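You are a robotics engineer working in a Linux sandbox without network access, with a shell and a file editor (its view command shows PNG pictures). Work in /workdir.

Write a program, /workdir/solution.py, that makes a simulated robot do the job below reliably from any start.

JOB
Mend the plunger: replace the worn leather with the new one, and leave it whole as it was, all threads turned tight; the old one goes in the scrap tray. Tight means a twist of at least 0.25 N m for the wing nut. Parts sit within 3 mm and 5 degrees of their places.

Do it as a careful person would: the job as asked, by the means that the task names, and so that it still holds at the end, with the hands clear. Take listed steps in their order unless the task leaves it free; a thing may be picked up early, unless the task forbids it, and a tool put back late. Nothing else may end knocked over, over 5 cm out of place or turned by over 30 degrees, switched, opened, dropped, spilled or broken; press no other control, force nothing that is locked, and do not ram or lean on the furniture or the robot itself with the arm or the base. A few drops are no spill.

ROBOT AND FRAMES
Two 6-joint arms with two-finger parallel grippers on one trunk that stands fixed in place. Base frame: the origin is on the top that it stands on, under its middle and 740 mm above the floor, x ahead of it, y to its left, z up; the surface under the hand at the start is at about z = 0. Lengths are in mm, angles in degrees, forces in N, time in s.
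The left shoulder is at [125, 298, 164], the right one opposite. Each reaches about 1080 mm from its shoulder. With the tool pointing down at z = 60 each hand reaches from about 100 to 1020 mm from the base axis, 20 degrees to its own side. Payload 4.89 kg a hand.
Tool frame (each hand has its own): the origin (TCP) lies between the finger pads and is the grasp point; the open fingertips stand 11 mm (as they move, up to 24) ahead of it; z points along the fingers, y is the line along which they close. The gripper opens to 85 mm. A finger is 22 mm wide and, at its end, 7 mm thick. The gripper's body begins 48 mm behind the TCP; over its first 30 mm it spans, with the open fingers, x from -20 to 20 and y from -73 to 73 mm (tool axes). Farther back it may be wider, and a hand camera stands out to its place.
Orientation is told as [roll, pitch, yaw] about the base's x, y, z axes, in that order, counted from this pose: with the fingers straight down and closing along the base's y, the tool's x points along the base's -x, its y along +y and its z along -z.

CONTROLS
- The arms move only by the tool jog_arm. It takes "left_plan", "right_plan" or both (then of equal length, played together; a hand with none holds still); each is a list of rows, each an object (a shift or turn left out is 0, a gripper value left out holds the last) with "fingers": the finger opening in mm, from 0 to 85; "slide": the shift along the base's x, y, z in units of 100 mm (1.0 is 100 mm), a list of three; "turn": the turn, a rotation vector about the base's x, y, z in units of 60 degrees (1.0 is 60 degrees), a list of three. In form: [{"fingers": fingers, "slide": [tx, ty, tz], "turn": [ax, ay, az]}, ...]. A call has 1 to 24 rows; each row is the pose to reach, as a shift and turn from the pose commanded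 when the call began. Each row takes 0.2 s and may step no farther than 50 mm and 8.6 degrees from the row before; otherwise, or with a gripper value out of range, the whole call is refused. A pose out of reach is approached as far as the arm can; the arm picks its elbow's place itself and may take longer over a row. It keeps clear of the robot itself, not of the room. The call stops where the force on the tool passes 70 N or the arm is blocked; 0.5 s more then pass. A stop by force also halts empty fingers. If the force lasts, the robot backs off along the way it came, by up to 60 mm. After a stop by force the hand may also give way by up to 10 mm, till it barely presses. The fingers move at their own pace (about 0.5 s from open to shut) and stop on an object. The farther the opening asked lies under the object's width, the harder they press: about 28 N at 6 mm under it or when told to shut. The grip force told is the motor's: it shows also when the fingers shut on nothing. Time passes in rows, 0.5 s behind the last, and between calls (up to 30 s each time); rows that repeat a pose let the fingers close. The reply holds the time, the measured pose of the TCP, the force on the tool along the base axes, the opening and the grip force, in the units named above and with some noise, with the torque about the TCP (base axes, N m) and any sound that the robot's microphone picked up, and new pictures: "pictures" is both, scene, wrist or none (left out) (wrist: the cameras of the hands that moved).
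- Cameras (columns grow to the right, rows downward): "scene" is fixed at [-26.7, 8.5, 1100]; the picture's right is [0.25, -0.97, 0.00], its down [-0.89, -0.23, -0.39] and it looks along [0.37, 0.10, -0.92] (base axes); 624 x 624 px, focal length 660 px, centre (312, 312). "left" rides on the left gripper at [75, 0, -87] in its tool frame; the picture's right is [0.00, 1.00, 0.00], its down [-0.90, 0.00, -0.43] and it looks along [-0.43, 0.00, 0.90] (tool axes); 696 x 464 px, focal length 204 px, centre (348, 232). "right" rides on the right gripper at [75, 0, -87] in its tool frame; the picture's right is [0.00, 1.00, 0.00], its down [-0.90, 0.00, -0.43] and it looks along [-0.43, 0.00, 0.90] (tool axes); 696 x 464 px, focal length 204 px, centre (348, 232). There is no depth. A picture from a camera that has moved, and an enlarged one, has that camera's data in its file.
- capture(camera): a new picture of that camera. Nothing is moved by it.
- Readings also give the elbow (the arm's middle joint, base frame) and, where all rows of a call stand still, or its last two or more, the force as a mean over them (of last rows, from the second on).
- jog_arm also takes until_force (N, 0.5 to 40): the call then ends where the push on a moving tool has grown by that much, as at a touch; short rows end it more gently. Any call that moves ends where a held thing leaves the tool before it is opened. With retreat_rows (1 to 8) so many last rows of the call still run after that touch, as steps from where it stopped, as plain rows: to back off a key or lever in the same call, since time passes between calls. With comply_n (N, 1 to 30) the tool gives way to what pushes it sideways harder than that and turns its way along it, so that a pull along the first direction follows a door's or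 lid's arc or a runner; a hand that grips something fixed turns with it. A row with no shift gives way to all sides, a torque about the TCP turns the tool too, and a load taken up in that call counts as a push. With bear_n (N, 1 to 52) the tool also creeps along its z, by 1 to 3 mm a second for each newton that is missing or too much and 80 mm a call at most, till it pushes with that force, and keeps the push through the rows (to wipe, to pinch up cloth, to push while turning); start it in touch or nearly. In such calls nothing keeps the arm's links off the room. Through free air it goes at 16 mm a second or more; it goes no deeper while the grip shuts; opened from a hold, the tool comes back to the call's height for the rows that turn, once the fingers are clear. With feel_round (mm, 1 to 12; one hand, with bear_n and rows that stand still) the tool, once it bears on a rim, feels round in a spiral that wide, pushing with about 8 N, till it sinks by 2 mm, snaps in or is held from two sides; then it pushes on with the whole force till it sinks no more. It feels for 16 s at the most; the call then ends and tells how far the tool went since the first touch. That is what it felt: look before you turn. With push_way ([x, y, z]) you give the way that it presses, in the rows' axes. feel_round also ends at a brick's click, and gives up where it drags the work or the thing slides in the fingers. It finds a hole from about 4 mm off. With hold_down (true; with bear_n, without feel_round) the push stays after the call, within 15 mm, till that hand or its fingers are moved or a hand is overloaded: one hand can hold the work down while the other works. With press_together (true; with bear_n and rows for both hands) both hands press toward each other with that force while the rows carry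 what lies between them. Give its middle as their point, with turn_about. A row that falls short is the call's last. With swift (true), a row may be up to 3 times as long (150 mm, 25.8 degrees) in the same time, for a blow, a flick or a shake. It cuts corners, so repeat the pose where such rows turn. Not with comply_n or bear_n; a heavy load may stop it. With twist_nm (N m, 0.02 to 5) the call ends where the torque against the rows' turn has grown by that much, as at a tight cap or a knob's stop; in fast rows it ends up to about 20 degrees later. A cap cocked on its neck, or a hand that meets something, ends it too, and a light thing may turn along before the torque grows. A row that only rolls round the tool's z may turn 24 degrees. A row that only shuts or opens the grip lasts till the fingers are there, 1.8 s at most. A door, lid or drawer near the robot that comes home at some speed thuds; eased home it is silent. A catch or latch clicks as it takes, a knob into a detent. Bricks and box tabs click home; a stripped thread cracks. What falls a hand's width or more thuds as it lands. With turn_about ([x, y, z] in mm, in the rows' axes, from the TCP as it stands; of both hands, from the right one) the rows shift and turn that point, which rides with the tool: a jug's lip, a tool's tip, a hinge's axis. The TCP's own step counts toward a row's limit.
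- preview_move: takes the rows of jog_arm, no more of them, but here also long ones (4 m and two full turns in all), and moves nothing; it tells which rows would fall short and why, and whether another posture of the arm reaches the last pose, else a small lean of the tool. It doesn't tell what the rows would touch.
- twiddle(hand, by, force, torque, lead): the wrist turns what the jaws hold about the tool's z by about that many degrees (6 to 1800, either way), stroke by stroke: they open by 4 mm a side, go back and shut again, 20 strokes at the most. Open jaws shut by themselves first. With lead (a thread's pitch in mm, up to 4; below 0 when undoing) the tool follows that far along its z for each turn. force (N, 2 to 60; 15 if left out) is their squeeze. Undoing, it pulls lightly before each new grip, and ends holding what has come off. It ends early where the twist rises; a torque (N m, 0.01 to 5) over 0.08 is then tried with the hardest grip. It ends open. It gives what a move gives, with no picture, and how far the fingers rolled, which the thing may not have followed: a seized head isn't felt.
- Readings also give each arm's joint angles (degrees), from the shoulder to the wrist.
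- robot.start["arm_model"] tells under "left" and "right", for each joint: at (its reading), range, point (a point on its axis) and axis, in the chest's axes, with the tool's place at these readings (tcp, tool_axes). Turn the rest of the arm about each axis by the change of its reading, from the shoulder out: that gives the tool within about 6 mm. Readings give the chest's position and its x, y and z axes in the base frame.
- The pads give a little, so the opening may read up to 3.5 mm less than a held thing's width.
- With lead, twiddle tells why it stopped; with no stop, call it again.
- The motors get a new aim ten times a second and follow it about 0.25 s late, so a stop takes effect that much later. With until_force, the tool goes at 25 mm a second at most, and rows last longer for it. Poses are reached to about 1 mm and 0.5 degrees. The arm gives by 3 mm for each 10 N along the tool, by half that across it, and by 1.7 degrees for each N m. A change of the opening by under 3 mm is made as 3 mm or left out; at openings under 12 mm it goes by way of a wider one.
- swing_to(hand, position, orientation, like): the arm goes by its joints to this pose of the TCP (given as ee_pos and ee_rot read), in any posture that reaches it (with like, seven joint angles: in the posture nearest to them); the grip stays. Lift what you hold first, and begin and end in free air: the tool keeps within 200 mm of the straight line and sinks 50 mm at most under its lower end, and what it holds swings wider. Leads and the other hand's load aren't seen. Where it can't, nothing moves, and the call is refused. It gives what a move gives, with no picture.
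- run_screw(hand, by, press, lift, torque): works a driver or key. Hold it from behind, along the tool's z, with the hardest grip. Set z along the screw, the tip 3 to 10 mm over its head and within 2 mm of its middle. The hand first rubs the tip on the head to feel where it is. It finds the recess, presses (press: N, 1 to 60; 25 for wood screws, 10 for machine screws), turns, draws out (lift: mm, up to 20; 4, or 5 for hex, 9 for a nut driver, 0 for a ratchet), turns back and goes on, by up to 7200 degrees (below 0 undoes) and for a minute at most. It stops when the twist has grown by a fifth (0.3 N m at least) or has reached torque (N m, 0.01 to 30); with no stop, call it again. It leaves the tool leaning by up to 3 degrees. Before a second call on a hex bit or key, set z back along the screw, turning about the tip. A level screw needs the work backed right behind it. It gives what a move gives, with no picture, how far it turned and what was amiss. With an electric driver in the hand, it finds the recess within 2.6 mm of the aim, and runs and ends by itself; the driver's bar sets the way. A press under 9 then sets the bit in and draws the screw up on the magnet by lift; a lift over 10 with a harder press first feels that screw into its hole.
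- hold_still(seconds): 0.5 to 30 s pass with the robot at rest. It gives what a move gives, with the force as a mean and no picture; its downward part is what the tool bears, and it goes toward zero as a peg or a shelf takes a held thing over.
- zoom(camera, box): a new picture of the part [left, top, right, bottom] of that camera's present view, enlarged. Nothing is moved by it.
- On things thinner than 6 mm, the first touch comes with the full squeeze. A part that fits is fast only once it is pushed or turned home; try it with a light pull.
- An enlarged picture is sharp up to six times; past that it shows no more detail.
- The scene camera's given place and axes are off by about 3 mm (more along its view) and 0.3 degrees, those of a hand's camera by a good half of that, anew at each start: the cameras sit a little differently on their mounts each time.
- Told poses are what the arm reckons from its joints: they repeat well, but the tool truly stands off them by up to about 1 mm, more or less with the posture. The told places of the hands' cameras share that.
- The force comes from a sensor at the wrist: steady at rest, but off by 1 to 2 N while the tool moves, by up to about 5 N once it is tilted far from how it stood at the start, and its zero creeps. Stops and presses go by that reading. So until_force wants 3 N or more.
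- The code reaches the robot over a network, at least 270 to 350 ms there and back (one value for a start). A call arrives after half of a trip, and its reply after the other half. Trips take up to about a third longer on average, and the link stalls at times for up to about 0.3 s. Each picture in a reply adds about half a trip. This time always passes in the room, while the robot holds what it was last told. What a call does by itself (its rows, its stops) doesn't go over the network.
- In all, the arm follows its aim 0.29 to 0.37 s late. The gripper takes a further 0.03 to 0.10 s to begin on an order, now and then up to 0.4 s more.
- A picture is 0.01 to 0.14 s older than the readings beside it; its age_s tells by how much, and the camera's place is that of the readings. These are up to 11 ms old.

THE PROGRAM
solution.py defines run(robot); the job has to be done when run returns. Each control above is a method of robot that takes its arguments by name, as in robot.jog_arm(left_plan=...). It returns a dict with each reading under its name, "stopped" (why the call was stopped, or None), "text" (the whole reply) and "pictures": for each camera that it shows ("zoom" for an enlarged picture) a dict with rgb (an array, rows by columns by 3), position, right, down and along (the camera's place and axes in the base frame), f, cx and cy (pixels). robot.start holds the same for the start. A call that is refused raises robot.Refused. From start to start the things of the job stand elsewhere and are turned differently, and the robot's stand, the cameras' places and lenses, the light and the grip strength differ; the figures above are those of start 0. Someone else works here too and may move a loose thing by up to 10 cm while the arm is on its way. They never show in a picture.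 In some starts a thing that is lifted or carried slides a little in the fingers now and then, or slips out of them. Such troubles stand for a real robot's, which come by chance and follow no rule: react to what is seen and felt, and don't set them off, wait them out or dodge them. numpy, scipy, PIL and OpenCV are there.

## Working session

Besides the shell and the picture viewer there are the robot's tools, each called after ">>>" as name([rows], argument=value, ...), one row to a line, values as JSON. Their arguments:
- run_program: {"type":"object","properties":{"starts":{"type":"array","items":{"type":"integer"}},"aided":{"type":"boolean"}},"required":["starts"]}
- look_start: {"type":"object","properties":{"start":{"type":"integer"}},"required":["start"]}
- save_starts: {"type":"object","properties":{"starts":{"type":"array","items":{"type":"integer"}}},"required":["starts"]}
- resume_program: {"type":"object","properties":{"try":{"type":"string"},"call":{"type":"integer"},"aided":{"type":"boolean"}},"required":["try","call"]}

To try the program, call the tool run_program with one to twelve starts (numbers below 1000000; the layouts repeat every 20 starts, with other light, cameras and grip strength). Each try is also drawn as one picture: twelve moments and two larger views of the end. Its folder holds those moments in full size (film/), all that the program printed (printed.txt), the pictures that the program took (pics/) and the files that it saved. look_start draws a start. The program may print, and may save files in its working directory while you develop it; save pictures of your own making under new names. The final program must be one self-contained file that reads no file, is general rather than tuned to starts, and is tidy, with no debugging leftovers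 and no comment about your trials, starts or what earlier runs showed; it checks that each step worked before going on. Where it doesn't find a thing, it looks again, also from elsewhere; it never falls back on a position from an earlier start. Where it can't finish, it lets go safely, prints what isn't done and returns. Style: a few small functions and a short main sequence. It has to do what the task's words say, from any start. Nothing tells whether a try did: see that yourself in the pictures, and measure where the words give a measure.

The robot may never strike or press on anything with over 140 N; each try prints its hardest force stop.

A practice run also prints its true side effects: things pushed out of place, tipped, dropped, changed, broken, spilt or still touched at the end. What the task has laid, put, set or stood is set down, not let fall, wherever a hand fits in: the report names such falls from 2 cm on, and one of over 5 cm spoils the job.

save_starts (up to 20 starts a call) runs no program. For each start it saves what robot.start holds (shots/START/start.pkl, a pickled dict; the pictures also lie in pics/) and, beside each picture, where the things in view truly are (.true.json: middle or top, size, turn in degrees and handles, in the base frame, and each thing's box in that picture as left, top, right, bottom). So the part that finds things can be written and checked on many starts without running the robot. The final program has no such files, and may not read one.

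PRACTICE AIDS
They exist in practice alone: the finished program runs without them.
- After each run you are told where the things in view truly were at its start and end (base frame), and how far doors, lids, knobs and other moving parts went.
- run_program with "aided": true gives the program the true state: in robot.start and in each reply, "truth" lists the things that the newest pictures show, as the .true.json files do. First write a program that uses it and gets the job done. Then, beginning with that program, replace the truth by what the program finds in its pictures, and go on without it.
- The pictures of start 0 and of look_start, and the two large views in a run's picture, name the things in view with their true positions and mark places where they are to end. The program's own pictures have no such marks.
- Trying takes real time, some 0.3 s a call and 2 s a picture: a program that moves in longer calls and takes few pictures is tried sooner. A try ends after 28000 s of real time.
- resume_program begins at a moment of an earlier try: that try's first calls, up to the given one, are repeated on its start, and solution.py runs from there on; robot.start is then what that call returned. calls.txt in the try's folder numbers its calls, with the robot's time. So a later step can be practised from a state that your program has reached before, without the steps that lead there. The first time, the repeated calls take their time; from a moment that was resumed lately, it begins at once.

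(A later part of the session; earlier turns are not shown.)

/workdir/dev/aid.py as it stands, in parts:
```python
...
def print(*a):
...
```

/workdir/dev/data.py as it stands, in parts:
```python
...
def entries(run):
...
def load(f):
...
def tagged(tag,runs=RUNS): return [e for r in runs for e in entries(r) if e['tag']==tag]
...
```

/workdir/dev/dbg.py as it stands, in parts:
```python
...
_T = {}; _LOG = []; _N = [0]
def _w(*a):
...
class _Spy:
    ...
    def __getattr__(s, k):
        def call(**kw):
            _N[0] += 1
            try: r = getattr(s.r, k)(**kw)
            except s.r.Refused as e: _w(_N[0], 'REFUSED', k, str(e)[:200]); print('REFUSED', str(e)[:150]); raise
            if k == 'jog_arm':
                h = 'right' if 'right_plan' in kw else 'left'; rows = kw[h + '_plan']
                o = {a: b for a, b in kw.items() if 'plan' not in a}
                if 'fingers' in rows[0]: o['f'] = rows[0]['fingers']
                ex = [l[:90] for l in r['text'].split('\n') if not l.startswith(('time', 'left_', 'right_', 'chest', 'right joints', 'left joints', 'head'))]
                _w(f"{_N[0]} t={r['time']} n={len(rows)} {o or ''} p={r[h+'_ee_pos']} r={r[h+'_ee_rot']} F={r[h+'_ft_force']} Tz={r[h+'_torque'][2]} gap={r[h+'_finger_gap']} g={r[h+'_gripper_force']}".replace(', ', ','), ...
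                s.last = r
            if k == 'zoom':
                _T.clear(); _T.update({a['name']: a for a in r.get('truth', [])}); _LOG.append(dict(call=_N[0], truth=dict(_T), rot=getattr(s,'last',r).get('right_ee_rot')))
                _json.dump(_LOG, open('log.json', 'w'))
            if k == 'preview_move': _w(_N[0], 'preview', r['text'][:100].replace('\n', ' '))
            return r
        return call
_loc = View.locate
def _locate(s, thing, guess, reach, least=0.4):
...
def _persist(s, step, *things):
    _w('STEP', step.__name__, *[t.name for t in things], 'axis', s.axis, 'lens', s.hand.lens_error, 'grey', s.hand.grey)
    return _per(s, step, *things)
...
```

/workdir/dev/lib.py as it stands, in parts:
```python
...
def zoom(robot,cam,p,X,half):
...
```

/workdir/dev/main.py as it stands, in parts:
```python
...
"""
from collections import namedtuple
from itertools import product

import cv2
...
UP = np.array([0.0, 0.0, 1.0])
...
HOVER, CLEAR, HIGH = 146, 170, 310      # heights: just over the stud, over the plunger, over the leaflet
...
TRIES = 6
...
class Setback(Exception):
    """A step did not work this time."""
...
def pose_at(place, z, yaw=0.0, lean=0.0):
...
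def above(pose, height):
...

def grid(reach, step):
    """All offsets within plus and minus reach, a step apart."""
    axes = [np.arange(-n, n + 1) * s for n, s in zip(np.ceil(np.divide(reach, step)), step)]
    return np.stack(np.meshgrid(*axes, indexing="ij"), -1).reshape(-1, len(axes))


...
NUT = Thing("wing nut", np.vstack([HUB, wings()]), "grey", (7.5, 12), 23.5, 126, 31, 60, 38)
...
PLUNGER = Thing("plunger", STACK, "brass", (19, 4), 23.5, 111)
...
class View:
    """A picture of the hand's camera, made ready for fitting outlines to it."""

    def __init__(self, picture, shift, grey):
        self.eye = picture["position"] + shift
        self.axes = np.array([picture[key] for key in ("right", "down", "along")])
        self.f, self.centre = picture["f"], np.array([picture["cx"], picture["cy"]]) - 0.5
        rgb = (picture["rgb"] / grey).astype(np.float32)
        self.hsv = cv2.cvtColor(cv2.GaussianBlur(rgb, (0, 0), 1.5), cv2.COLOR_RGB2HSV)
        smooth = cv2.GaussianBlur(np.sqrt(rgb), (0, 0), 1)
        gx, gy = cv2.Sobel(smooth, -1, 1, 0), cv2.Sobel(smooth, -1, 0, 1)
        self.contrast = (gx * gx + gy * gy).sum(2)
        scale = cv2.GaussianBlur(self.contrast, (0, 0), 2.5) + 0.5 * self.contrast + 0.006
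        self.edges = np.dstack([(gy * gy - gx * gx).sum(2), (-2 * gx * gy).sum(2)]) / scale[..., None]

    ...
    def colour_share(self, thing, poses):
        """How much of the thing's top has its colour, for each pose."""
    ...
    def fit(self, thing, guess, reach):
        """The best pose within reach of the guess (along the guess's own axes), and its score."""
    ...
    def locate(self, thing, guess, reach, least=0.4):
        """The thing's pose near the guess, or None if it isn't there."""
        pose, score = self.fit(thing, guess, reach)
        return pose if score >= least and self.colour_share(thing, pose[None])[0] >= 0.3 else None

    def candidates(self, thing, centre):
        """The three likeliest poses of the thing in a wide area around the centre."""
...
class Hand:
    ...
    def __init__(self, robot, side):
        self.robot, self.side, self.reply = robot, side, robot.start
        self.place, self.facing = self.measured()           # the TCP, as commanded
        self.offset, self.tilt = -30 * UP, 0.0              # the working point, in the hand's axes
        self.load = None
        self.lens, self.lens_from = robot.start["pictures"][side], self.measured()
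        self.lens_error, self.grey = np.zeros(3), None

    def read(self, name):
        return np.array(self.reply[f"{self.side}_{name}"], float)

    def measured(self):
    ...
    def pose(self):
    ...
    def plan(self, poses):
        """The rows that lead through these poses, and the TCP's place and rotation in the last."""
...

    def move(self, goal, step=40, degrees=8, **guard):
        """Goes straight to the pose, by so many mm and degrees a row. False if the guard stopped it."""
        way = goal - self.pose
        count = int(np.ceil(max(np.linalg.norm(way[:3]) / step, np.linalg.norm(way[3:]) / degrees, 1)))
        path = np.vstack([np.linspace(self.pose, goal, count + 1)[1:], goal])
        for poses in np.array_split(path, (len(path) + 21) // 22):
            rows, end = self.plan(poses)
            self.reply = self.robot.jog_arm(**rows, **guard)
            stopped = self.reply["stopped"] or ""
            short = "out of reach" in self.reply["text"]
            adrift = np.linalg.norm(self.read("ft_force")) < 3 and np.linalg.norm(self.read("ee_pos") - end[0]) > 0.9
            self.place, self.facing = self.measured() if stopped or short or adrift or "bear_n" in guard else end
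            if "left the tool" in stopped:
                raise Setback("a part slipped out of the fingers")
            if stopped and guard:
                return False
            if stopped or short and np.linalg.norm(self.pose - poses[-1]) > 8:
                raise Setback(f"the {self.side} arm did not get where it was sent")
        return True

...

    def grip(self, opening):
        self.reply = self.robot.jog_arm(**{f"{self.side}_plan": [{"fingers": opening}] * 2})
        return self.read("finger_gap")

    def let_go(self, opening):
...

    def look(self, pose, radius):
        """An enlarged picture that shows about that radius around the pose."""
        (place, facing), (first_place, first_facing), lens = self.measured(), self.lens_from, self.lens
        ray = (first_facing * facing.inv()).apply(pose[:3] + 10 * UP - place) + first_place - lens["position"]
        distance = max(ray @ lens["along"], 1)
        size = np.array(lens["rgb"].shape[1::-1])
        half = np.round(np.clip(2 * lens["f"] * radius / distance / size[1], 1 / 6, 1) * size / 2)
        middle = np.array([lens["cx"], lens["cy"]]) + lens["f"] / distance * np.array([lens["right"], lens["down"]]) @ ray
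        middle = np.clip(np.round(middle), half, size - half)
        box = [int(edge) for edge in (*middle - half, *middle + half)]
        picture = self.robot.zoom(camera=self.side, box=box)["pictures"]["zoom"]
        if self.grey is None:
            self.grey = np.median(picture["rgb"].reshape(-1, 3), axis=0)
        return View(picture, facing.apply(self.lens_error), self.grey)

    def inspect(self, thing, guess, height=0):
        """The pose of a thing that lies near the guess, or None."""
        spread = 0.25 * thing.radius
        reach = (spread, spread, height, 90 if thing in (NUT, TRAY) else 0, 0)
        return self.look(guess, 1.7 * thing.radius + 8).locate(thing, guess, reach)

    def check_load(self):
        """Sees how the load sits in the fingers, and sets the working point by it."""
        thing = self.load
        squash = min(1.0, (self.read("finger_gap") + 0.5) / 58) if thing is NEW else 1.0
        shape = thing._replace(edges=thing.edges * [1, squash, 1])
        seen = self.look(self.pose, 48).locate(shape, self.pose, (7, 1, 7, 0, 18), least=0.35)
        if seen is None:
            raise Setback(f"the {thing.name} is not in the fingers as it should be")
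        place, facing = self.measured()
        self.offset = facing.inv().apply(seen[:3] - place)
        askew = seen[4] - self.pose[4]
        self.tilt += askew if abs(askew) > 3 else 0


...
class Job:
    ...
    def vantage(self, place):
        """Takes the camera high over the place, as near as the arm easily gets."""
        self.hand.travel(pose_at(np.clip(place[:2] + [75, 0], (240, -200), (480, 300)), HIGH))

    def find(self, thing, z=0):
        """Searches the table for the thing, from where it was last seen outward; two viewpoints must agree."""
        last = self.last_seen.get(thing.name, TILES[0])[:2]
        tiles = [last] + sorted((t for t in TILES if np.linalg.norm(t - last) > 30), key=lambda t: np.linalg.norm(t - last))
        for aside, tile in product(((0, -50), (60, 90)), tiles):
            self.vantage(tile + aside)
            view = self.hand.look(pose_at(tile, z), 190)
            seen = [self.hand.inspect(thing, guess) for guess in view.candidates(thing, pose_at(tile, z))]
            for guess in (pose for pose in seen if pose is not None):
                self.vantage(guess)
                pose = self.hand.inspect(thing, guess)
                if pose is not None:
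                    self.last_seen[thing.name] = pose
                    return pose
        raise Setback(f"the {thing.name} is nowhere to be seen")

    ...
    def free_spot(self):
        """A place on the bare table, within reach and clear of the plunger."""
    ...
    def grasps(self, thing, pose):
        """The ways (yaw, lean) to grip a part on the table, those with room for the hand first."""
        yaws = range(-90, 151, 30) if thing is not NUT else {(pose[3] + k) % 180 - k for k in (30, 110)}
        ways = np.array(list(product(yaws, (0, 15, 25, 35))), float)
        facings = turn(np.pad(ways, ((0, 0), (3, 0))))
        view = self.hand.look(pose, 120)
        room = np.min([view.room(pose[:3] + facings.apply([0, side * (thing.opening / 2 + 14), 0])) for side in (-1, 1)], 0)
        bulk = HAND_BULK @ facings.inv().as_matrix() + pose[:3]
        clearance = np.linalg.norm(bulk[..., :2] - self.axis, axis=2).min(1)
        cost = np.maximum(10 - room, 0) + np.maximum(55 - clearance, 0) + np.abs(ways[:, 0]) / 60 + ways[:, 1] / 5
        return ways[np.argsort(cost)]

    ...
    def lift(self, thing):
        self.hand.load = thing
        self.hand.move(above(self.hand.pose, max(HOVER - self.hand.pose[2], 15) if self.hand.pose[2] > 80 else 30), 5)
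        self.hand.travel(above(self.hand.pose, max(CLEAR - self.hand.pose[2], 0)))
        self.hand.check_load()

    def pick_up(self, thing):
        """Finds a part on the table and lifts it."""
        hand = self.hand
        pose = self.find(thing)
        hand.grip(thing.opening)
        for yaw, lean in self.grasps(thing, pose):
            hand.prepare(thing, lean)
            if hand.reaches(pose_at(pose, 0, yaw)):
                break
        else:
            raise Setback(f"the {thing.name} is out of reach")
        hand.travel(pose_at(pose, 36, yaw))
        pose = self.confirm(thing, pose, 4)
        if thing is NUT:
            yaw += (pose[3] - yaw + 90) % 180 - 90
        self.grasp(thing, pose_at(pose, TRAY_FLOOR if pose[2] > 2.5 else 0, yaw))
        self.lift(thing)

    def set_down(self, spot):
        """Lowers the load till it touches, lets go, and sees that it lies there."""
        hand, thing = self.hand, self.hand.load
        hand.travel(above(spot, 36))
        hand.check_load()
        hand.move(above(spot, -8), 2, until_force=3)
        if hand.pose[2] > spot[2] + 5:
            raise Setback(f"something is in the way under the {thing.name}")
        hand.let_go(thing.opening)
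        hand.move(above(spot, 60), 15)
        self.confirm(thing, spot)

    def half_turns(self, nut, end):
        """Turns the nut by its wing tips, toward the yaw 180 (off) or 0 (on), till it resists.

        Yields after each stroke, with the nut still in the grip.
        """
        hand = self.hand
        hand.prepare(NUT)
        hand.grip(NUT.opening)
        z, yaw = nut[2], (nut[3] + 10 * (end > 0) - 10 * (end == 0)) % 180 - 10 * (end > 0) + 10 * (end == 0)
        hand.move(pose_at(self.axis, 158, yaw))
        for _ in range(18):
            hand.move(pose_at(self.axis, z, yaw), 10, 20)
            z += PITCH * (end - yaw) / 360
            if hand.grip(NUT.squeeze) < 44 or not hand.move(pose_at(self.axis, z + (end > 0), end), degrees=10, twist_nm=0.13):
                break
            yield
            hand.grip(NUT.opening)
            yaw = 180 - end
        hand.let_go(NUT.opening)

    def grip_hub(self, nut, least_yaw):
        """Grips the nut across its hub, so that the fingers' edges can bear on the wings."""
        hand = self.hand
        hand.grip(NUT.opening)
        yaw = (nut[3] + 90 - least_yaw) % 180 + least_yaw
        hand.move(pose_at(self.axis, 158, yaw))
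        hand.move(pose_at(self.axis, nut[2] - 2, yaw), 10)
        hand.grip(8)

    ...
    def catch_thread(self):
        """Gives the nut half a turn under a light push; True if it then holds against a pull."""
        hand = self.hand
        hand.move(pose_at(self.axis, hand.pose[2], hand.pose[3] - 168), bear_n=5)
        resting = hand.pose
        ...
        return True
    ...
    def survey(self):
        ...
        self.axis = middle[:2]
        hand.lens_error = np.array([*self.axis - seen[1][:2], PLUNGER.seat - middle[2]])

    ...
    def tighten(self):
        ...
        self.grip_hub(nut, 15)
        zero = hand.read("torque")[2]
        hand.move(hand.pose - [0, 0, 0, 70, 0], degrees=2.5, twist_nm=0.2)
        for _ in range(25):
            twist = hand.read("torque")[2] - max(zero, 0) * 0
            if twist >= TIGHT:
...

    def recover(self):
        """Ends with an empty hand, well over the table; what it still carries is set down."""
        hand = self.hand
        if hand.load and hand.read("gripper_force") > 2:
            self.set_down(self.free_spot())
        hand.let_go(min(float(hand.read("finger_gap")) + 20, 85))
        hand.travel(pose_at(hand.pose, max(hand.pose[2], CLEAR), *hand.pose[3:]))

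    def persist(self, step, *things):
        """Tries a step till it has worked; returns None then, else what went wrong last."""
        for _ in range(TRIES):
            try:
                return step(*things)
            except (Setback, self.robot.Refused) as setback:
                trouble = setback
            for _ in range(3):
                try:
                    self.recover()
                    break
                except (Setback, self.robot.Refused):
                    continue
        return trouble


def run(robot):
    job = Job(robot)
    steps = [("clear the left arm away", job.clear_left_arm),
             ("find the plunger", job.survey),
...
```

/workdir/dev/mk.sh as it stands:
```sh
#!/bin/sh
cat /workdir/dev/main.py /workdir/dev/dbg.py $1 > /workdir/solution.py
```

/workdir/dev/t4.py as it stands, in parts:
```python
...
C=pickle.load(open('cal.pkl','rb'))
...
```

```bash
cd /workdir && cat > dev/tr.sh <<'E'
#!/bin/sh
# tr.sh run from to
awk -v a=$2 -v b=$3 '{ if ($1+0>0) n=$1+0; if (n>=a && n<=b) print }' /workdir/runs/$1/trace.txt | sed 's/stopped in row/STOP/; s/(right hand): //; s/the force on the tool changed.*/force/; s/the torque grew.*/torque/; s/the commanded pose.*//' | cut -c1-${4:-170}
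E
chmod +x dev/tr.sh; dev/tr.sh 019_start13 1 75
```

```text
1 t=3.7 n=14  p=[379.8,690.5,449.8] r=[-0.1,0.1,27.2] F=[0.3,-0.2,-0.5] Tz=0.0 gap=85.1 g=0.0
2 t=6.3 n=8  p=[169.4,824.8,450.3] r=[0.0,0.0,62.0] F=[1.1,-0.4,0.2] Tz=-0.02 gap=85.1 g=0.1
3 t=8.9 n=8  p=[-97.3,808.6,449.9] r=[0.0,-0.1,100.2] F=[0.5,-0.1,0.3] Tz=-0.01 gap=85.1 g=0.1
STEP survey axis None lens [0. 0. 0.] grey None
4 t=10.4 n=2 {'f': 60} p=[512.9,-283.0,342.0] r=[-0.1,0.0,-0.1] F=[-0.1,-0.1,0.0] Tz=-0.01 gap=60.4 g=0.0
5 t=13.2 n=9  p=[304.7,-49.5,342.1] r=[-0.1,0.0,-0.1] F=[-0.5,-0.4,-0.3] Tz=-0.01 gap=60.4 g=0.1
6 t=14.6 n=2  p=[304.7,-49.7,340.0] r=[-0.1,0.0,-0.1] F=[-0.1,-0.7,-0.1] Tz=0.0 gap=60.4 g=0.1
8 pic2 SEE plunger yes [156.3  -3.2 111.    0.    0. ] s=0.87/0.4 c=0.92 true [155.0, 0.0, 119.0] -90.0 tilt 0
9 t=17.5 n=4  p=[240.2,-3.8,339.9] r=[-0.1,-0.1,-0.1] F=[0.3,-0.3,0.0] Tz=-0.02 gap=60.4 g=0.1
10 pic3 SEE plunger yes [156.5  -3.1 111.    0.    0. ] s=0.80/0.4 c=0.83 true [155.0, 0.0, 119.0] -90.0 tilt 0
11 t=21.5 n=12  p=[196.3,-2.7,339.2] r=[-0.2,-0.1,93.8] F=[0.2,-0.1,-0.1] Tz=0.01 gap=60.4 g=0.1
12 t=24.9 n=12  p=[156.6,-3.2,340.6] r=[0.3,0.3,-179.8] F=[-0.4,-0.4,0.2] Tz=-0.02 gap=60.4 g=0.1
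13 t=27.7 n=9  p=[156.9,-3.1,189.1] r=[0.3,0.2,-179.8] F=[-0.4,-0.5,0.5] Tz=-0.01 gap=60.4 g=0.0
14 pic4 SEE plunger yes [155.4  -2.3 110.7   0.    0. ] s=0.84/0.4 c=0.58 true [155.0, 0.0, 119.0] -90.0 tilt 0
15 t=29.7 n=2  p=[156.9,-4.2,199.5] r=[0.3,0.3,-179.8] F=[0.1,-0.1,-0.8] Tz=-0.01 gap=60.4 g=0.1
16 t=33.1 n=12  p=[156.3,-3.4,199.7] r=[-0.5,0.0,86.3] F=[-0.2,-0.3,-0.1] Tz=0.0 gap=60.4 g=0.1
17 t=36.6 n=12  p=[156.0,-2.4,200.2] r=[-0.6,-0.2,-0.1] F=[-0.5,0.4,0.3] Tz=0.01 gap=60.4 g=0.0
18 t=38.0 n=2  p=[156.1,-2.2,188.0] r=[-0.6,-0.2,-0.1] F=[0.1,0.1,0.0] Tz=0.01 gap=60.4 g=0.1
19 pic5 SEE plunger yes [156.   -2.9 110.7   0.    0. ] s=0.82/0.4 c=0.67 true [155.0, 0.0, 119.0] -90.0 tilt 0
STEP lay_aside wing nut axis [155.7  -2.6] lens [-0.3  0.3  0.3] grey [124. 117. 117.]
20 t=40.0 n=2  p=[156.1,-2.5,200.5] r=[0.3,-0.4,-0.1] F=[-0.5,-0.3,-0.2] Tz=0.0 gap=60.4 g=0.1
21 t=41.4 n=2  p=[155.7,-3.5,188.5] r=[0.4,0.1,-0.1] F=[0.1,-0.5,0.0] Tz=0.0 gap=60.4 g=0.1
22 pic6 SEE wing nut yes [155.7  -2.6 126.1   0.4   0. ] s=0.68/0.33 c=1.00 true [155.0, 0.0, 138.0] -90.0 tilt 0
23 t=43.4 n=2 {'f': 60} p=[155.7,-3.6,188.6] r=[0.4,0.1,-0.1] F=[0.0,-0.2,0.0] Tz=0.0 gap=60.4 g=0.0
24 t=46.9 n=13  p=[156.0,-2.1,188.1] r=[-0.1,0.1,90.5] F=[-0.3,-0.2,-0.1] Tz=0.0 gap=60.4 g=0.0
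25 t=48.9 n=5  p=[156.4,-1.9,153.9] r=[-0.1,0.1,90.4] F=[0.1,-0.3,0.0] Tz=0.0 gap=60.4 g=0.0
26 t=50.7 n=2 {'f': 8} p=[155.3,-1.7,154.4] r=[-0.1,0.1,90.5] F=[-3.5,-0.5,2.1] Tz=0.01 gap=19.1 g=38.0
27 t=54.2 n=13  p=[156.3,-0.6,154.7] r=[-0.3,0.1,-179.4] F=[0.3,3.1,2.4] Tz=-0.07 gap=19.1 g=38.1
28 t=56.2 n=2 {'f': 60} p=[156.3,-0.6,154.7] r=[-0.3,0.1,-179.4] F=[0.0,-0.5,0.0] Tz=-0.03 gap=60.1 g=0.0
29 t=58.0 n=4  p=[156.1,-2.2,187.8] r=[-0.3,0.1,-179.4] F=[-0.5,0.0,-0.3] Tz=-0.03 gap=60.1 g=0.0
30 pic7 SEE wing nut yes [155.9  -2.5 127.1  90.1   0. ] s=0.80/0.4 c=1.00 true [155.0, 0.0, 139.0] 0.0 tilt 0
31 t=60.7 n=2 {'f': 60} p=[156.1,-2.1,187.8] r=[-0.3,0.1,-179.4] F=[-0.5,-0.1,-0.3] Tz=-0.04 gap=60.1 g=0.0
32 t=64.3 n=13  p=[155.2,-3.0,188.5] r=[-0.1,-0.4,90.1] F=[-0.1,0.1,-0.3] Tz=-0.04 gap=60.1 g=0.0
33 t=66.3 n=5  p=[155.5,-3.0,158.1] r=[-0.1,-0.4,90.1] F=[0.0,-0.4,0.1] Tz=0.0 gap=60.1 g=0.1
34 t=68.6 n=2 {'f': 38} p=[155.4,-3.0,158.5] r=[-0.1,-0.4,90.1] F=[0.1,0.0,0.5] Tz=0.0 gap=46.9 g=36.8
35 t=72.8 n=10 {'twist_nm': 0.13} p=[157.4,-0.7,159.1] r=[-0.1,0.2,-179.7] F=[7.5,6.1,-0.8] Tz=-0.04 gap=46.9 g=37.8
36 t=74.2 n=8 {'until_force': 5} p=[157.4,-0.7,159.1] r=[-0.2,0.1,-179.6] F=[0.1,-0.1,-0.2] Tz=0.03 gap=46.9 g=37.6 STOP 3 force
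37 t=75.8 n=2 {'f': 60} p=[157.4,-0.7,159.1] r=[-0.2,0.1,-179.6] F=[-0.2,-0.7,-0.2] Tz=0.03 gap=60.1 g=0.1
38 t=79.0 n=11  p=[156.1,-2.6,158.5] r=[0.1,0.1,-0.2] F=[-0.1,0.0,-0.3] Tz=0.03 gap=60.1 g=0.1
39 t=81.3 n=2 {'f': 38} p=[156.0,-0.7,159.5] r=[0.3,0.1,-0.2] F=[0.9,6.2,0.7] Tz=0.01 gap=46.9 g=37.7
40 t=88.4 n=19 {'twist_nm': 0.13} p=[154.7,-0.7,160.2] r=[0.2,0.0,179.9] F=[-2.2,7.5,-0.5] Tz=-0.02 gap=46.9 g=37.3
41 t=90.0 n=8 {'until_force': 5} p=[154.7,-0.7,160.2] r=[0.1,0.0,179.9] F=[-3.2,3.9,-0.7] Tz=-0.02 gap=46.9 g=37.4 STOP 4 force
42 t=92.0 n=2 {'f': 60} p=[154.7,-0.6,160.2] r=[0.1,-0.1,179.9] F=[0.0,-0.4,-0.6] Tz=0.01 gap=60.1 g=0.0
43 t=95.0 n=10  p=[156.7,-4.6,159.4] r=[-0.1,-0.2,-0.1] F=[-0.4,-0.1,-0.4] Tz=0.03 gap=60.1 g=0.2
44 t=97.2 n=2 {'f': 38} p=[156.8,-0.9,160.9] r=[0.6,-0.2,0.0] F=[-1.0,14.5,2.0] Tz=-0.01 gap=46.9 g=37.1
45 t=103.5 n=20 {'twist_nm': 0.13} p=[154.6,-0.8,161.4] r=[-0.1,0.0,179.9] F=[-4.9,7.6,-1.4] Tz=-0.04 gap=46.9 g=37.3
46 t=105.1 n=8 {'until_force': 5} p=[154.6,-0.8,161.4] r=[-0.1,0.1,180.0] F=[-2.1,3.9,-1.1] Tz=-0.02 gap=46.9 g=37.5 STOP 4 force
47 t=107.2 n=2 {'f': 60} p=[154.6,-0.8,161.4] r=[-0.1,0.1,180.0] F=[0.1,-0.1,-0.2] Tz=0.0 gap=60.1 g=0.0
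48 t=110.3 n=11  p=[156.6,-4.4,160.1] r=[-0.1,0.0,0.0] F=[-0.1,-0.3,-0.6] Tz=0.0 gap=60.1 g=0.0
49 t=112.6 n=2 {'f': 38} p=[156.6,-1.0,161.5] r=[0.4,0.1,0.1] F=[-2.1,10.7,2.3] Tz=0.01 gap=46.9 g=37.4
50 t=117.8 n=19 {'twist_nm': 0.13} p=[154.4,-0.9,162.2] r=[0.2,-0.1,179.9] F=[-4.8,8.0,-1.9] Tz=-0.03 gap=46.9 g=36.6
51 t=119.4 n=8 {'until_force': 5} p=[154.4,-0.9,162.2] r=[0.1,0.0,179.9] F=[-2.4,4.1,-1.6] Tz=0.0 gap=46.9 g=36.5 STOP 4 force
52 t=121.4 n=2 {'f': 60} p=[154.4,-0.8,162.2] r=[0.1,0.0,179.9] F=[-0.1,-0.1,-0.5] Tz=0.0 gap=60.1 g=0.1
53 t=124.4 n=10  p=[157.4,-4.2,160.4] r=[0.2,0.1,0.0] F=[-0.6,0.3,-0.3] Tz=0.01 gap=60.1 g=0.1
54 t=126.7 n=2 {'f': 38} p=[157.4,-0.9,161.9] r=[0.9,0.1,0.1] F=[1.9,11.0,-0.5] Tz=-0.04 gap=46.9 g=37.1
55 t=132.0 n=20 {'twist_nm': 0.13} p=[154.6,-1.0,162.4] r=[-0.2,-0.2,-179.8] F=[-2.2,8.8,-2.1] Tz=-0.02 gap=46.9 g=36.8
56 t=133.6 n=8 {'until_force': 5} p=[154.6,-1.0,162.4] r=[-0.4,-0.3,-179.8] F=[-3.2,5.6,0.0] Tz=0.01 gap=46.9 g=36.9 STOP 4 force
57 t=135.6 n=2 {'f': 60} p=[154.6,-1.0,162.4] r=[-0.3,-0.2,-179.8] F=[0.0,0.0,0.1] Tz=-0.01 gap=60.1 g=0.0
58 t=138.8 n=11  p=[156.4,-3.7,161.5] r=[0.2,0.4,-0.1] F=[0.1,-0.3,-0.1] Tz=0.02 gap=60.1 g=0.1
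59 t=140.4 n=2 {'f': 38} p=[156.5,-0.9,162.7] r=[0.7,0.4,0.0] F=[-2.6,10.9,-0.2] Tz=0.0 gap=46.9 g=33.3
60 t=146.6 n=20 {'twist_nm': 0.13} p=[155.1,-0.9,163.5] r=[-0.1,-0.4,179.8] F=[-2.3,8.4,-2.2] Tz=0.0 gap=46.9 g=32.4
61 t=148.1 n=8 {'until_force': 5} p=[155.1,-0.9,163.5] r=[-0.2,-0.4,179.9] F=[-2.9,4.5,-1.2] Tz=0.01 gap=46.9 g=32.9 STOP 4 force
62 t=150.0 n=2 {'f': 60} p=[155.1,-0.8,163.5] r=[-0.1,-0.3,179.9] F=[0.0,0.0,0.0] Tz=0.0 gap=60.1 g=0.0
63 t=153.0 n=10  p=[156.6,-5.1,161.9] r=[0.4,0.5,0.2] F=[-0.1,0.0,-0.2] Tz=0.01 gap=60.1 g=0.1
64 t=154.8 n=2 {'f': 38} p=[156.7,-1.3,163.4] r=[1.1,0.2,0.2] F=[-1.0,15.4,-0.1] Tz=-0.01 gap=46.9 g=29.2
65 t=161.2 n=19 {'twist_nm': 0.13} p=[156.6,-1.0,163.9] r=[-0.2,-0.1,179.7] F=[3.8,6.8,-2.1] Tz=-0.04 gap=46.5 g=28.9
66 t=162.6 n=8 {'until_force': 5} p=[156.6,-1.0,163.9] r=[-0.3,-0.2,179.8] F=[0.1,3.7,-2.2] Tz=0.02 gap=46.5 g=29.4 STOP 3 force
67 t=164.6 n=2 {'f': 60} p=[156.6,-0.9,163.9] r=[-0.2,-0.3,179.9] F=[-0.3,-0.1,-0.4] Tz=0.02 gap=60.7 g=0.2
68 t=167.6 n=10  p=[154.7,-4.2,162.9] r=[0.1,-0.1,0.4] F=[-0.2,0.1,-0.3] Tz=-0.01 gap=60.7 g=0.1
69 t=169.3 n=2 {'f': 38} p=[154.9,-0.9,164.2] r=[0.6,-0.2,0.0] F=[1.2,8.7,1.0] Tz=0.02 gap=46.5 g=30.1
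70 t=172.0 n=19 {'twist_nm': 0.13} p=[155.0,-3.4,163.8] r=[0.1,-0.1,64.0] F=[-0.2,0.3,-0.2] Tz=0.03 gap=38.0 g=0.2 STOP 7 the held thing left the tool; 
SETBACK a part slipped out of the fingers
71 t=173.6 n=2 {'f': 58.0} p=[155.0,-3.3,163.9] r=[0.1,-0.1,64.0] F=[-0.1,0.2,-0.2] Tz=0.03 gap=58.1 g=0.0
72 t=175.1 n=3  p=[155.0,-3.5,200.0] r=[0.1,-0.2,64.0] F=[0.2,0.2,-0.6] Tz=0.01 gap=58.1 g=0.0
73 t=178.1 n=10  p=[156.1,-2.9,199.8] r=[0.1,-0.2,0.0] F=[-0.5,-0.6,-0.3] Tz=0.0 gap=58.1 g=0.1
74 t=179.6 n=2  p=[155.4,-2.8,188.0] r=[0.1,-0.2,0.0] F=[-0.5,0.0,-0.2] Tz=0.0 gap=58.1 g=0.0
75 pic8 SEE wing nut yes [155.7  -2.6 131.1  18.    0. ] s=0.53/0.33 c=1.00 true [155.0, 0.0, 144.0] 107.0 tilt 0
```

```bash
cd /workdir/dev && cat > t6.py <<'E'
from t4 import *
for run in ('014_start1','014_start6','013_start3','014_start9'):
    print(run,C[run], 'true', tagged('plunger',[run])[0]['truth']['wing nut']['centre'])
    for e in entries(run):
        if e['tag'] in ('plunger','held wing nut at stud','held wing nut over spot','held follower plate at stud'):
            F=Rotation.from_euler('xyz',e['rot'],degrees=True); p=load(e['file'])
            np.set_printoptions(precision=2)
            print('  ',e['tag'][:18].ljust(18),round(e['rot'][2]),F.inv().apply(p['position']-e['pos']),np.degrees(F.inv().apply(p['along'])),np.degrees(F.inv().apply(p['right'])))
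E
python t6.py
```

```text
014_start1 [303.1 -49.2   0.5  -0.6  -1.8] true [305.0, -50.0, 138.0]
   plunger            0 [-76.6   1.   87.2] [ 24.63  -0.07 -51.74] [ 0.   57.3  -0.07]
   plunger            0 [-76.5   1.1  87.3] [ 24.65  -0.05 -51.72] [-0.01 57.3  -0.06]
   plunger            -180 [-73.75  -1.07  87.23] [ 24.73   0.03 -51.68] [ 0.08 57.3   0.07]
   plunger            90 [-73.75   1.25  87.27] [ 24.58   0.05 -51.75] [-0.01 57.3   0.05]
   held wing nut over 0 [-76.05   1.05  86.77] [ 24.63  -0.06 -51.73] [ 0.06 57.3  -0.04]
   held follower plat 0 [-75.95   0.83  87.13] [ 24.61  -0.02 -51.74] [ 0.03 57.3  -0.01]
   held wing nut at s 180 [-73.76  -1.05  87.22] [ 24.67   0.03 -51.71] [ 0.04 57.3   0.05]
014_start6 [206.92 -99.79  -1.52  -0.54   1.  ] true [205.0, -100.0, 138.0]
   plunger            0 [-73.15   0.2   87.23] [ 24.64   0.   -51.73] [ 0.05 57.3   0.03]
   plunger            0 [-73.25  -0.1   87.13] [ 24.63   0.01 -51.73] [ 0.06 57.3   0.04]
   plunger            180 [-76.85  -0.22  87.23] [ 24.7    0.01 -51.7 ] [ 0.06 57.3   0.04]
   plunger            90 [-74.9   -2.02  87.17] [ 24.63  -0.01 -51.73] [-0.05 57.3  -0.03]
   held wing nut over 0 [-73.15   0.25  86.97] [ 24.72  -0.02 -51.69] [ 0.03 57.3  -0.01]
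   held follower plat 0 [-73.7    0.15  87.5 ] [ 24.66  -0.08 -51.72] [ 0.08 57.3  -0.05]
   held wing nut at s 180 [-76.95  -0.35  87.37] [ 24.66   0.02 -51.72] [-0.02 57.3   0.02]
013_start3 [304.74 -98.21  -0.88   0.45   2.04] true [305.0, -100.0, 138.0]
   plunger            0 [-75.7   1.5  87.1] [ 24.71  -0.01 -51.69] [ 0.06 57.3   0.02]
   plunger            0 [-75.6   1.2  87.2] [ 24.69  -0.03 -51.71] [ 0.09 57.3   0.02]
   plunger            -180 [-74.5   -1.85  87.24] [ 24.67   0.   -51.72] [ 0.13 57.3   0.07]
   plunger            90 [-73.5    0.38  87.34] [ 24.66  -0.02 -51.72] [-0.   57.3  -0.03]
   held wing nut over 0 [-74.95   1.9   87.17] [ 24.64  -0.03 -51.73] [ 0.09 57.3   0.01]
014_start9 [254.24 -98.76  -2.17   1.76   0.28] true [255.0, -100.0, 138.0]
   plunger            0 [-76.05   1.25  87.17] [ 24.73   0.04 -51.68] [-0.02 57.3   0.03]
   plunger            0 [-76.1    1.45  87.4 ] [ 24.65   0.04 -51.72] [-0.03 57.3   0.03]
   plunger            180 [-74.09  -0.88  87.46] [ 24.58  -0.03 -51.76] [ 0.1  57.3   0.01]
   plunger            90 [-73.85   0.91  87.33] [ 24.68  -0.12 -51.71] [ 0.1  57.3  -0.08]
   held wing nut over 0 [-75.7    0.81  87.2 ] [ 24.66   0.14 -51.72] [-0.06 57.3   0.12]
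   held follower plat 0 [-75.95   1.5   87.27] [ 24.67  -0.03 -51.71] [-0.02 57.3  -0.05]
   held wing nut at s 180 [-74.24  -1.08  87.19] [ 24.62   0.01 -51.74] [ 0.01 57.3   0.02]
```

```bash
cd /workdir && dev/tr.sh 019_start13 76 146 | grep -E 'SEE|SETB|until|STEP' | cut -c1-150 | tail -22;  dev/tr.sh 019_start13 146 198 | grep -E 'SEE|SETB|STEP|reach' | tail -8; echo; dev/tr.sh 019_start2 308 366 | grep -vE "'f'" | cut -c1-140 | grep -E 'SEE|SETB|STEP|until|bear'
```

```text
83 pic9 SEE wing nut yes [155.3  -2.3 132.2 108.    0. ] s=0.60/0.4 c=1.00 true [155.0, 0.0, 144.0] -163.0 tilt 0
89 t=211.1 n=8 {'until_force': 5} p=[157.2,-0.7,164.0] r=[-0.1,0.3,-179.6] F=[3.8,2.3,-0.3] Tz=0.01 gap=46.9 g=36.7 STOP 3 force
94 t=227.0 n=8 {'until_force': 5} p=[156.2,-0.7,165.3] r=[0.1,0.3,180.0] F=[0.4,4.2,-1.9] Tz=-0.06 gap=46.9 g=37.0 STOP 3 force
99 t=241.4 n=8 {'until_force': 5} p=[155.3,-0.8,166.6] r=[0.2,-0.1,-180.0] F=[0.4,3.0,-0.9] Tz=0.0 gap=46.9 g=36.9 STOP 3 force
104 t=254.8 n=8 {'until_force': 5} p=[155.1,-0.7,167.1] r=[-0.1,-0.2,180.0] F=[0.5,4.0,-1.2] Tz=-0.01 gap=46.9 g=37.1 STOP 3 force
109 t=268.7 n=8 {'until_force': 5} p=[154.9,-0.8,167.9] r=[-0.2,0.1,179.9] F=[0.4,3.5,-0.7] Tz=0.02 gap=46.9 g=37.4 STOP 3 force
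114 t=283.0 n=8 {'until_force': 5} p=[155.5,-3.0,175.0] r=[0.3,-0.1,179.9] F=[-0.6,-0.2,-0.5] Tz=-0.02 gap=46.9 g=37.2
117 pic10 SEE wing nut yes [154.8  -4.5 167.8 180.   -5. ] s=0.60/0.35 c=1.00 true [156.0, -2.0, 181.0] 87.0 tilt 3
125 pic12 SEE wing nut NO [171.5 115.2  43.5   0.    2.2] s=0.26/0.35 c=1.00 true [176.0, 117.0, 49.0] -93.0 tilt 2
SETBACK the wing nut is not in the fingers as it should be
132 pic14 SEE wing nut NO [185.4 115.3  28.3   0.    6.4] s=0.24/0.35 c=1.00 true [181.0, 116.0, 49.0] -93.0 tilt 2
SETBACK the wing nut is not in the fingers as it should be
139 pic16 SEE wing nut NO [188.4 115.1  29.2   0.    4.2] s=0.32/0.35 c=1.00 true [185.0, 117.0, 49.0] -93.0 tilt 2
SETBACK the wing nut is not in the fingers as it should be
146 pic18 SEE wing nut NO [172.7 115.5  40.8   0.    0.7] s=0.26/0.35 c=1.00 true [175.0, 117.0, 49.0] -93.0 tilt 2
SETBACK the wing nut is not in the fingers as it should be
189 pic49 SEE wing nut NO [ 16.9 563.7   0.   28.1   0. ] s=0.08/0.4 c=0.83 true [239.0, 288.0, 324.0] -93.0 tilt 3
190 pic50 SEE wing nut NO [136.5 372.8   0.  -45.3   0. ] s=0.12/0.4 c=0.83 true [239.0, 288.0, 324.0] -93.0 tilt 3
191 pic51 SEE wing nut NO [ 49.5 380.9   0.  -78.8   0. ] s=0.20/0.4 c=0.75 true [239.0, 288.0, 324.0] -93.0 tilt 3
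194 pic53 SEE wing nut NO [ 642.7 -201.8    0.    16.2    0. ] s=0.22/0.4 c=1.00 true [480.0, -202.0, 324.0] -93.0 tilt 3
195 pic54 SEE wing nut NO [ 633.1 -310.7    0.    92.     0. ] s=0.20/0.4 c=1.00 true [480.0, -202.0, 324.0] -93.0 tilt 3
196 pic55 SEE wing nut NO [ 633.8 -523.8    0.   -56.4    0. ] s=0.11/0.4 c=1.00 true [480.0, -202.0, 324.0] -93.0 tilt 3
197 t=403.4 n=14  p=[481.1,259.0,343.0] r=[0.2,4.6,0.1] F=[0.1,-0.6,0.2] Tz=-0.01 gap=46.5 g=36.6 right hand out of reach, approached as far as the arm can: row 13 (row 1
SETBACK the right arm did not get where it was sent

309 t=619.8 n=9 {'until_force': 10} p=[228.6,121.2,32.3] r=[-0.2,24.9,0.5] F=[-0.2,-0.1,-0.9] Tz=0.05 gap=60.3 g=0.1
313 pic62 SEE wing nut yes [222.5 121.  169.2   0.7   0.7] s=0.87/0.35 c=1.00 true [224.0, 120.0, 182.0] -90.0 tilt 0
316 pic63 SEE wing nut NO [201.    1.1 169.6 180.   -0.2] s=0.69/0.35 c=0.25 true [202.0, 0.0, 183.0] 90.0 tilt 0
SETBACK the wing nut is not in the fingers as it should be
324 pic65 SEE wing nut yes [223.4 120.4  35.4   0.    0.2] s=0.74/0.35 c=1.00 true [225.0, 120.0, 49.0] -90.0 tilt 0
325 t=655.0 n=12 {'until_force': 3} p=[229.5,120.5,45.7] r=[-0.1,25.1,-0.2] F=[-0.2,-0.8,-1.6] Tz=-0.01 gap=46.6 g=29.3
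326 t=657.6 n=11 {'until_force': 3} p=[229.4,120.9,32.3] r=[-0.1,25.1,-0.2] F=[-0.3,-0.8,-0.8] Tz=-0.03 gap=46.6 g=28.6 STOP 9 force
329 pic66 SEE wing nut yes [223.4 121.    0.   -0.2   0. ] s=0.74/0.4 c=1.00 true [225.0, 120.0, 12.0] -90.0 tilt 0
334 pic67 SEE wing nut NO [203.6   0.7 124.9  29.2   0. ] s=0.11/0.33 c=0.25 true [225.0, 120.0, 12.0] -90.0 tilt 0
337 pic68 SEE wing nut NO [203.6   0.7 123.9  26.6   0. ] s=0.10/0.33 c=0.25 true [225.0, 120.0, 12.0] -90.0 tilt 0
341 pic70 SEE wing nut yes [223.4 120.7   0.    0.    0. ] s=0.77/0.4 c=1.00 true [225.0, 120.0, 12.0] -90.0 tilt 0
342 pic71 SEE wing nut NO [196.6 -31.    0.   61.7   0. ] s=0.32/0.4 c=0.33 true [225.0, 120.0, 12.0] -90.0 tilt 0
343 pic72 SEE wing nut NO [151.7  16.2   0.  -35.8   0. ] s=0.18/0.4 c=0.75 true [225.0, 120.0, 12.0] -90.0 tilt 0
345 pic73 SEE wing nut yes [223.3 120.7   0.   -0.2   0. ] s=0.81/0.4 c=1.00 true [225.0, 120.0, 12.0] -90.0 tilt 0
351 pic75 SEE wing nut yes [223.1 120.7   0.3  -0.2   0. ] s=0.85/0.4 c=1.00 true [225.0, 120.0, 12.0] -90.0 tilt 0
355 t=701.8 n=10 {'until_force': 10} p=[229.2,121.6,32.4] r=[0.2,25.0,0.1] F=[-0.5,-0.5,-1.2] Tz=0.01 gap=60.3 g=0.1
359 pic76 SEE wing nut yes [222.9 121.1 169.3  -0.1   0.2] s=0.85/0.35 c=1.00 true [225.0, 121.0, 182.0] -91.0 tilt 0
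362 pic77 SEE wing nut NO [200.5   1.3 169.1 180.    0.2] s=0.63/0.35 c=0.25 true [202.0, 1.0, 182.0] 89.0 tilt 1
SETBACK the wing nut is not in the fingers as it should be
```

```bash
cd /workdir/dev && python - <<'E'
s=open('main.py').read()
def rep(a,b,n=1):
    global s
    assert s.count(a)>=1,a
    s=s.replace(a,b)
def between(a,b,new):
    global s
    i=s.index(a); j=s.index(b,i); s=s[:i]+new+s[j:]
rep('from collections import namedtuple\n','from collections import namedtuple\nfrom contextlib import suppress\n')
rep('''def grid(reach, step):''','''def wrap(angle, least):
    """The angle, give or take half turns, between least and least + 180."""
    return (angle - least) % 180 + least


def grid(reach, step):''')
rep('''    def __init__(self, picture, shift, grey):
        self.eye = picture["position"] + shift
''','''    def __init__(self, picture, eye, grey):
        self.eye = eye
''')
rep('''        return pose if score >= least and self.colour_share(thing, pose[None])[0] >= 0.3 else None
''','''        mirrors = thing is NUT
        return pose if score >= least and (mirrors or self.colour_share(thing, pose[None])[0] >= 0.3) else None
''')
between('''        self.lens, self.lens_from =''','''    def read(self''','''        self.camera, self.grey = robot.start["pictures"][side], None
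        self.mount = self.facing.inv().apply(self.camera["position"] - self.place)
        self.camera_axes = self.facing.inv().apply([self.camera[key] for key in ("right", "down", "along")])

''')
between('''    def move(self, goal''','''    def grip(self''','''    def jog(self, poses, **guard):
        """Runs through the poses and keeps track of the commanded pose. False if the guard stopped it."""
        rows, (place, facing) = self.plan(poses)
        self.reply = self.robot.jog_arm(**rows, **guard)
        stopped = self.reply["stopped"] or ""
        short = "out of reach" in self.reply["text"]
        if "row's line" in stopped:
            way = place - self.place
            place = self.place + way * (way @ (self.read("ee_pos") - self.place)) / (way @ way)
        elif stopped or short or "bear_n" in guard:
            place, facing = self.measured()
        self.place, self.facing = place, facing
        if "left the tool" in stopped:
            raise Setback("a part slipped out of the fingers")
        if stopped and not guard or short and np.linalg.norm(self.pose - poses[-1]) > 8:
            raise Setback(f"the {self.side} arm did not get where it was sent")
        return not stopped

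    def move(self, goal, step=40, degrees=8, **guard):
        """Goes straight to the pose, by so many mm and degrees a row. False if the guard stopped it."""
        way = goal - self.pose
        count = int(np.ceil(max(np.linalg.norm(way[:3]) / step, np.linalg.norm(way[3:]) / degrees, 1)))
        path = np.vstack([np.linspace(self.pose, goal, count + 1)[1:], goal])
        if not all(self.jog(poses, **guard) for poses in np.array_split(path, (len(path) + 23) // 24)):
            return False
        place, facing = self.measured()
        astray = max(np.linalg.norm(place - self.place), np.degrees((facing * self.facing.inv()).magnitude()))
        if not guard and 0.9 < astray < 8 and np.linalg.norm(self.read("ft_force")) < 3:
            self.place, self.facing = place, facing
            self.jog(np.array([goal, goal]))
        return True

    def travel(self, goal):
        """Goes to the pose: if that lies elsewhere on the table, then up, across and down."""
        if np.linalg.norm(goal[:2] - self.pose[:2]) > 12 or abs(goal[3] - self.pose[3]) > 20:
            level = max(self.pose[2], goal[2], CLEAR)
            if level > self.pose[2] + 5:
                self.move(above(self.pose, level - self.pose[2]), 25)
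            self.move(above(goal, level - goal[2]))
        if np.abs(goal - self.pose).max() > 0.3:
            self.move(goal, 20)

''')
between('''    def look(self, pose''','''    def inspect(self''','''    def holds(self):
        return self.load is not None and self.read("gripper_force") > 2

    def look(self, pose, radius):
        """An enlarged picture that shows about that radius around the pose."""
        place, facing = self.measured()
        ray = self.camera_axes @ (facing.inv().apply(pose[:3] + 10 * UP - place) - self.mount)
        scale, size = self.camera["f"] / max(ray[2], 1), np.array(self.camera["rgb"].shape[1::-1])
        half = np.round(np.clip(2 * scale * radius / size[1], 1 / 6, 1) * size / 2)
        middle = np.clip(np.round(size / 2 + scale * ray[:2]), half, size - half)
        self.reply = self.robot.zoom(camera=self.side, box=[int(edge) for edge in (*middle - half, *middle + half)])
        picture, (place, facing) = self.reply["pictures"]["zoom"], self.measured()
        if self.grey is None:
            self.grey = np.median(picture["rgb"].reshape(-1, 3), axis=0)
        return View(picture, place + facing.apply(self.mount), self.grey)

''')
rep('''        seen = self.look(self.pose, 48).locate(shape, self.pose, (7, 1, 7, 0, 18), least=0.35)
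        if seen is None:
''','''        seen, score = self.look(self.pose, 48).fit(shape, self.pose, (7, 1, 7, 0, 18))
        if score < 0.3 or not self.holds():
''')
rep('(240, -200), (480, 300)','(240, -200), (430, 240)')
between('''            view = self.hand.look(pose_at(tile, z), 190)''','''        raise Setback(f"the {thing.name} is nowhere''','''            for guess in self.hand.look(pose_at(tile, z), 190).candidates(thing, pose_at(tile, z)):
                pose = self.hand.inspect(thing, guess)
                if pose is not None:
                    self.vantage(pose)
                    pose = self.hand.inspect(thing, pose)
                if pose is not None:
                    self.last_seen[thing.name] = pose
                    return pose
''')
rep('{(pose[3] + k) % 180 - k for k in (30, 110)}','{wrap(pose[3], least) for least in (-110, -30)}')
rep('np.maximum(55 - clearance, 0) + np.abs(ways[:, 0]) / 60 + ways[:, 1] / 5','np.maximum(42 - clearance, 0) + np.abs(ways[:, 0]) / 60 + ways[:, 1] / 3')
between('''        self.hand.load = thing
''','''        self.hand.check_load()

    def pick_up''','''        self.hand.load = thing
        self.hand.move(above(self.hand.pose, 32), 5)
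        self.hand.travel(pose_at(self.hand.pose, CLEAR, *self.hand.pose[3:]))
''')
rep('yaw += (pose[3] - yaw + 90) % 180 - 90','yaw = wrap(pose[3], yaw - 90)')
rep('''        hand.travel(above(spot, 36))
        hand.check_load()
''','''        hand.travel(above(spot, 36))
''')
rep('z, yaw = nut[2], (nut[3] + 10 * (end > 0) - 10 * (end == 0)) % 180 - 10 * (end > 0) + 10 * (end == 0)','z, yaw = nut[2], wrap(nut[3], 0)')
rep('yaw = (nut[3] + 90 - least_yaw) % 180 + least_yaw','yaw = wrap(nut[3] + 90, least_yaw)')
rep('bear_n=5)','bear_n=5, push_way=[0, 0, -1])')
rep('hand.lens_error = np.array([*self.axis - seen[1][:2], PLUNGER.seat - middle[2]])','hand.mount += [*self.axis - seen[1][:2], PLUNGER.seat - middle[2]]')
rep('''        zero = hand.read("torque")[2]
''','')
rep(' - max(zero, 0) * 0','')
between('''    def recover(self''','''

def run(''','''    def recover(self):
        """Ends with an empty hand, well over the table; what it still carries is set down first."""
        hand = self.hand
        with suppress(Setback, self.robot.Refused):
            if hand.holds():
                self.set_down(self.free_spot())
        with suppress(Setback, self.robot.Refused):
            if hand.holds():
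                hand.move(above(hand.pose, -8 - hand.pose[2]), 4, until_force=3)
        with suppress(Setback, self.robot.Refused):
            hand.let_go(min(hand.read("finger_gap") + 14, 85))
            hand.travel(above(hand.pose, max(CLEAR - hand.pose[2], 0)))

    def persist(self, step, *things):
        """Tries a step till it has worked. Returns None then, else what went wrong last."""
        for _ in range(TRIES):
            try:
                return step(*things)
            except (Setback, self.robot.Refused) as setback:
                trouble = setback
                self.recover()
        return trouble
''')
rep('[{"fingers": opening}] * 2','[{"fingers": float(opening)}] * 2')
open('main.py','w').write(s)
s=open('dbg.py').read()
between('_loc = View.locate','_init =','''_fit = View.fit
def _fitw(s, thing, guess, reach):
    p, sc = _fit(s, thing, guess, reach)
    t = _T.get('follower plate' if thing.name == 'plunger' else thing.name)
    _w(f"{_N[0]} pic{len(_LOG)} SEE {thing.name} {'HELD ' if reach[4] else ''}{p} s={sc:.2f} c={s.colour_share(thing, p[None])[0]:.2f}", *(['true', t.get('centre'), t.get('yaw'), 'tilt', t.get('tilt')] if t else []))
    return p, sc
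View.fit = _fitw
''')
rep("'lens', s.hand.lens_error","'mount', s.hand.mount")
rep("rot=getattr(s,'last',r).get('right_ee_rot')","rot=r['right_ee_rot'], pos=r['right_ee_pos'], gap=r['right_finger_gap']")
open('dbg.py','w').write(s)
E
./mk.sh; python -c "import main"
```

```text
(no output)
```

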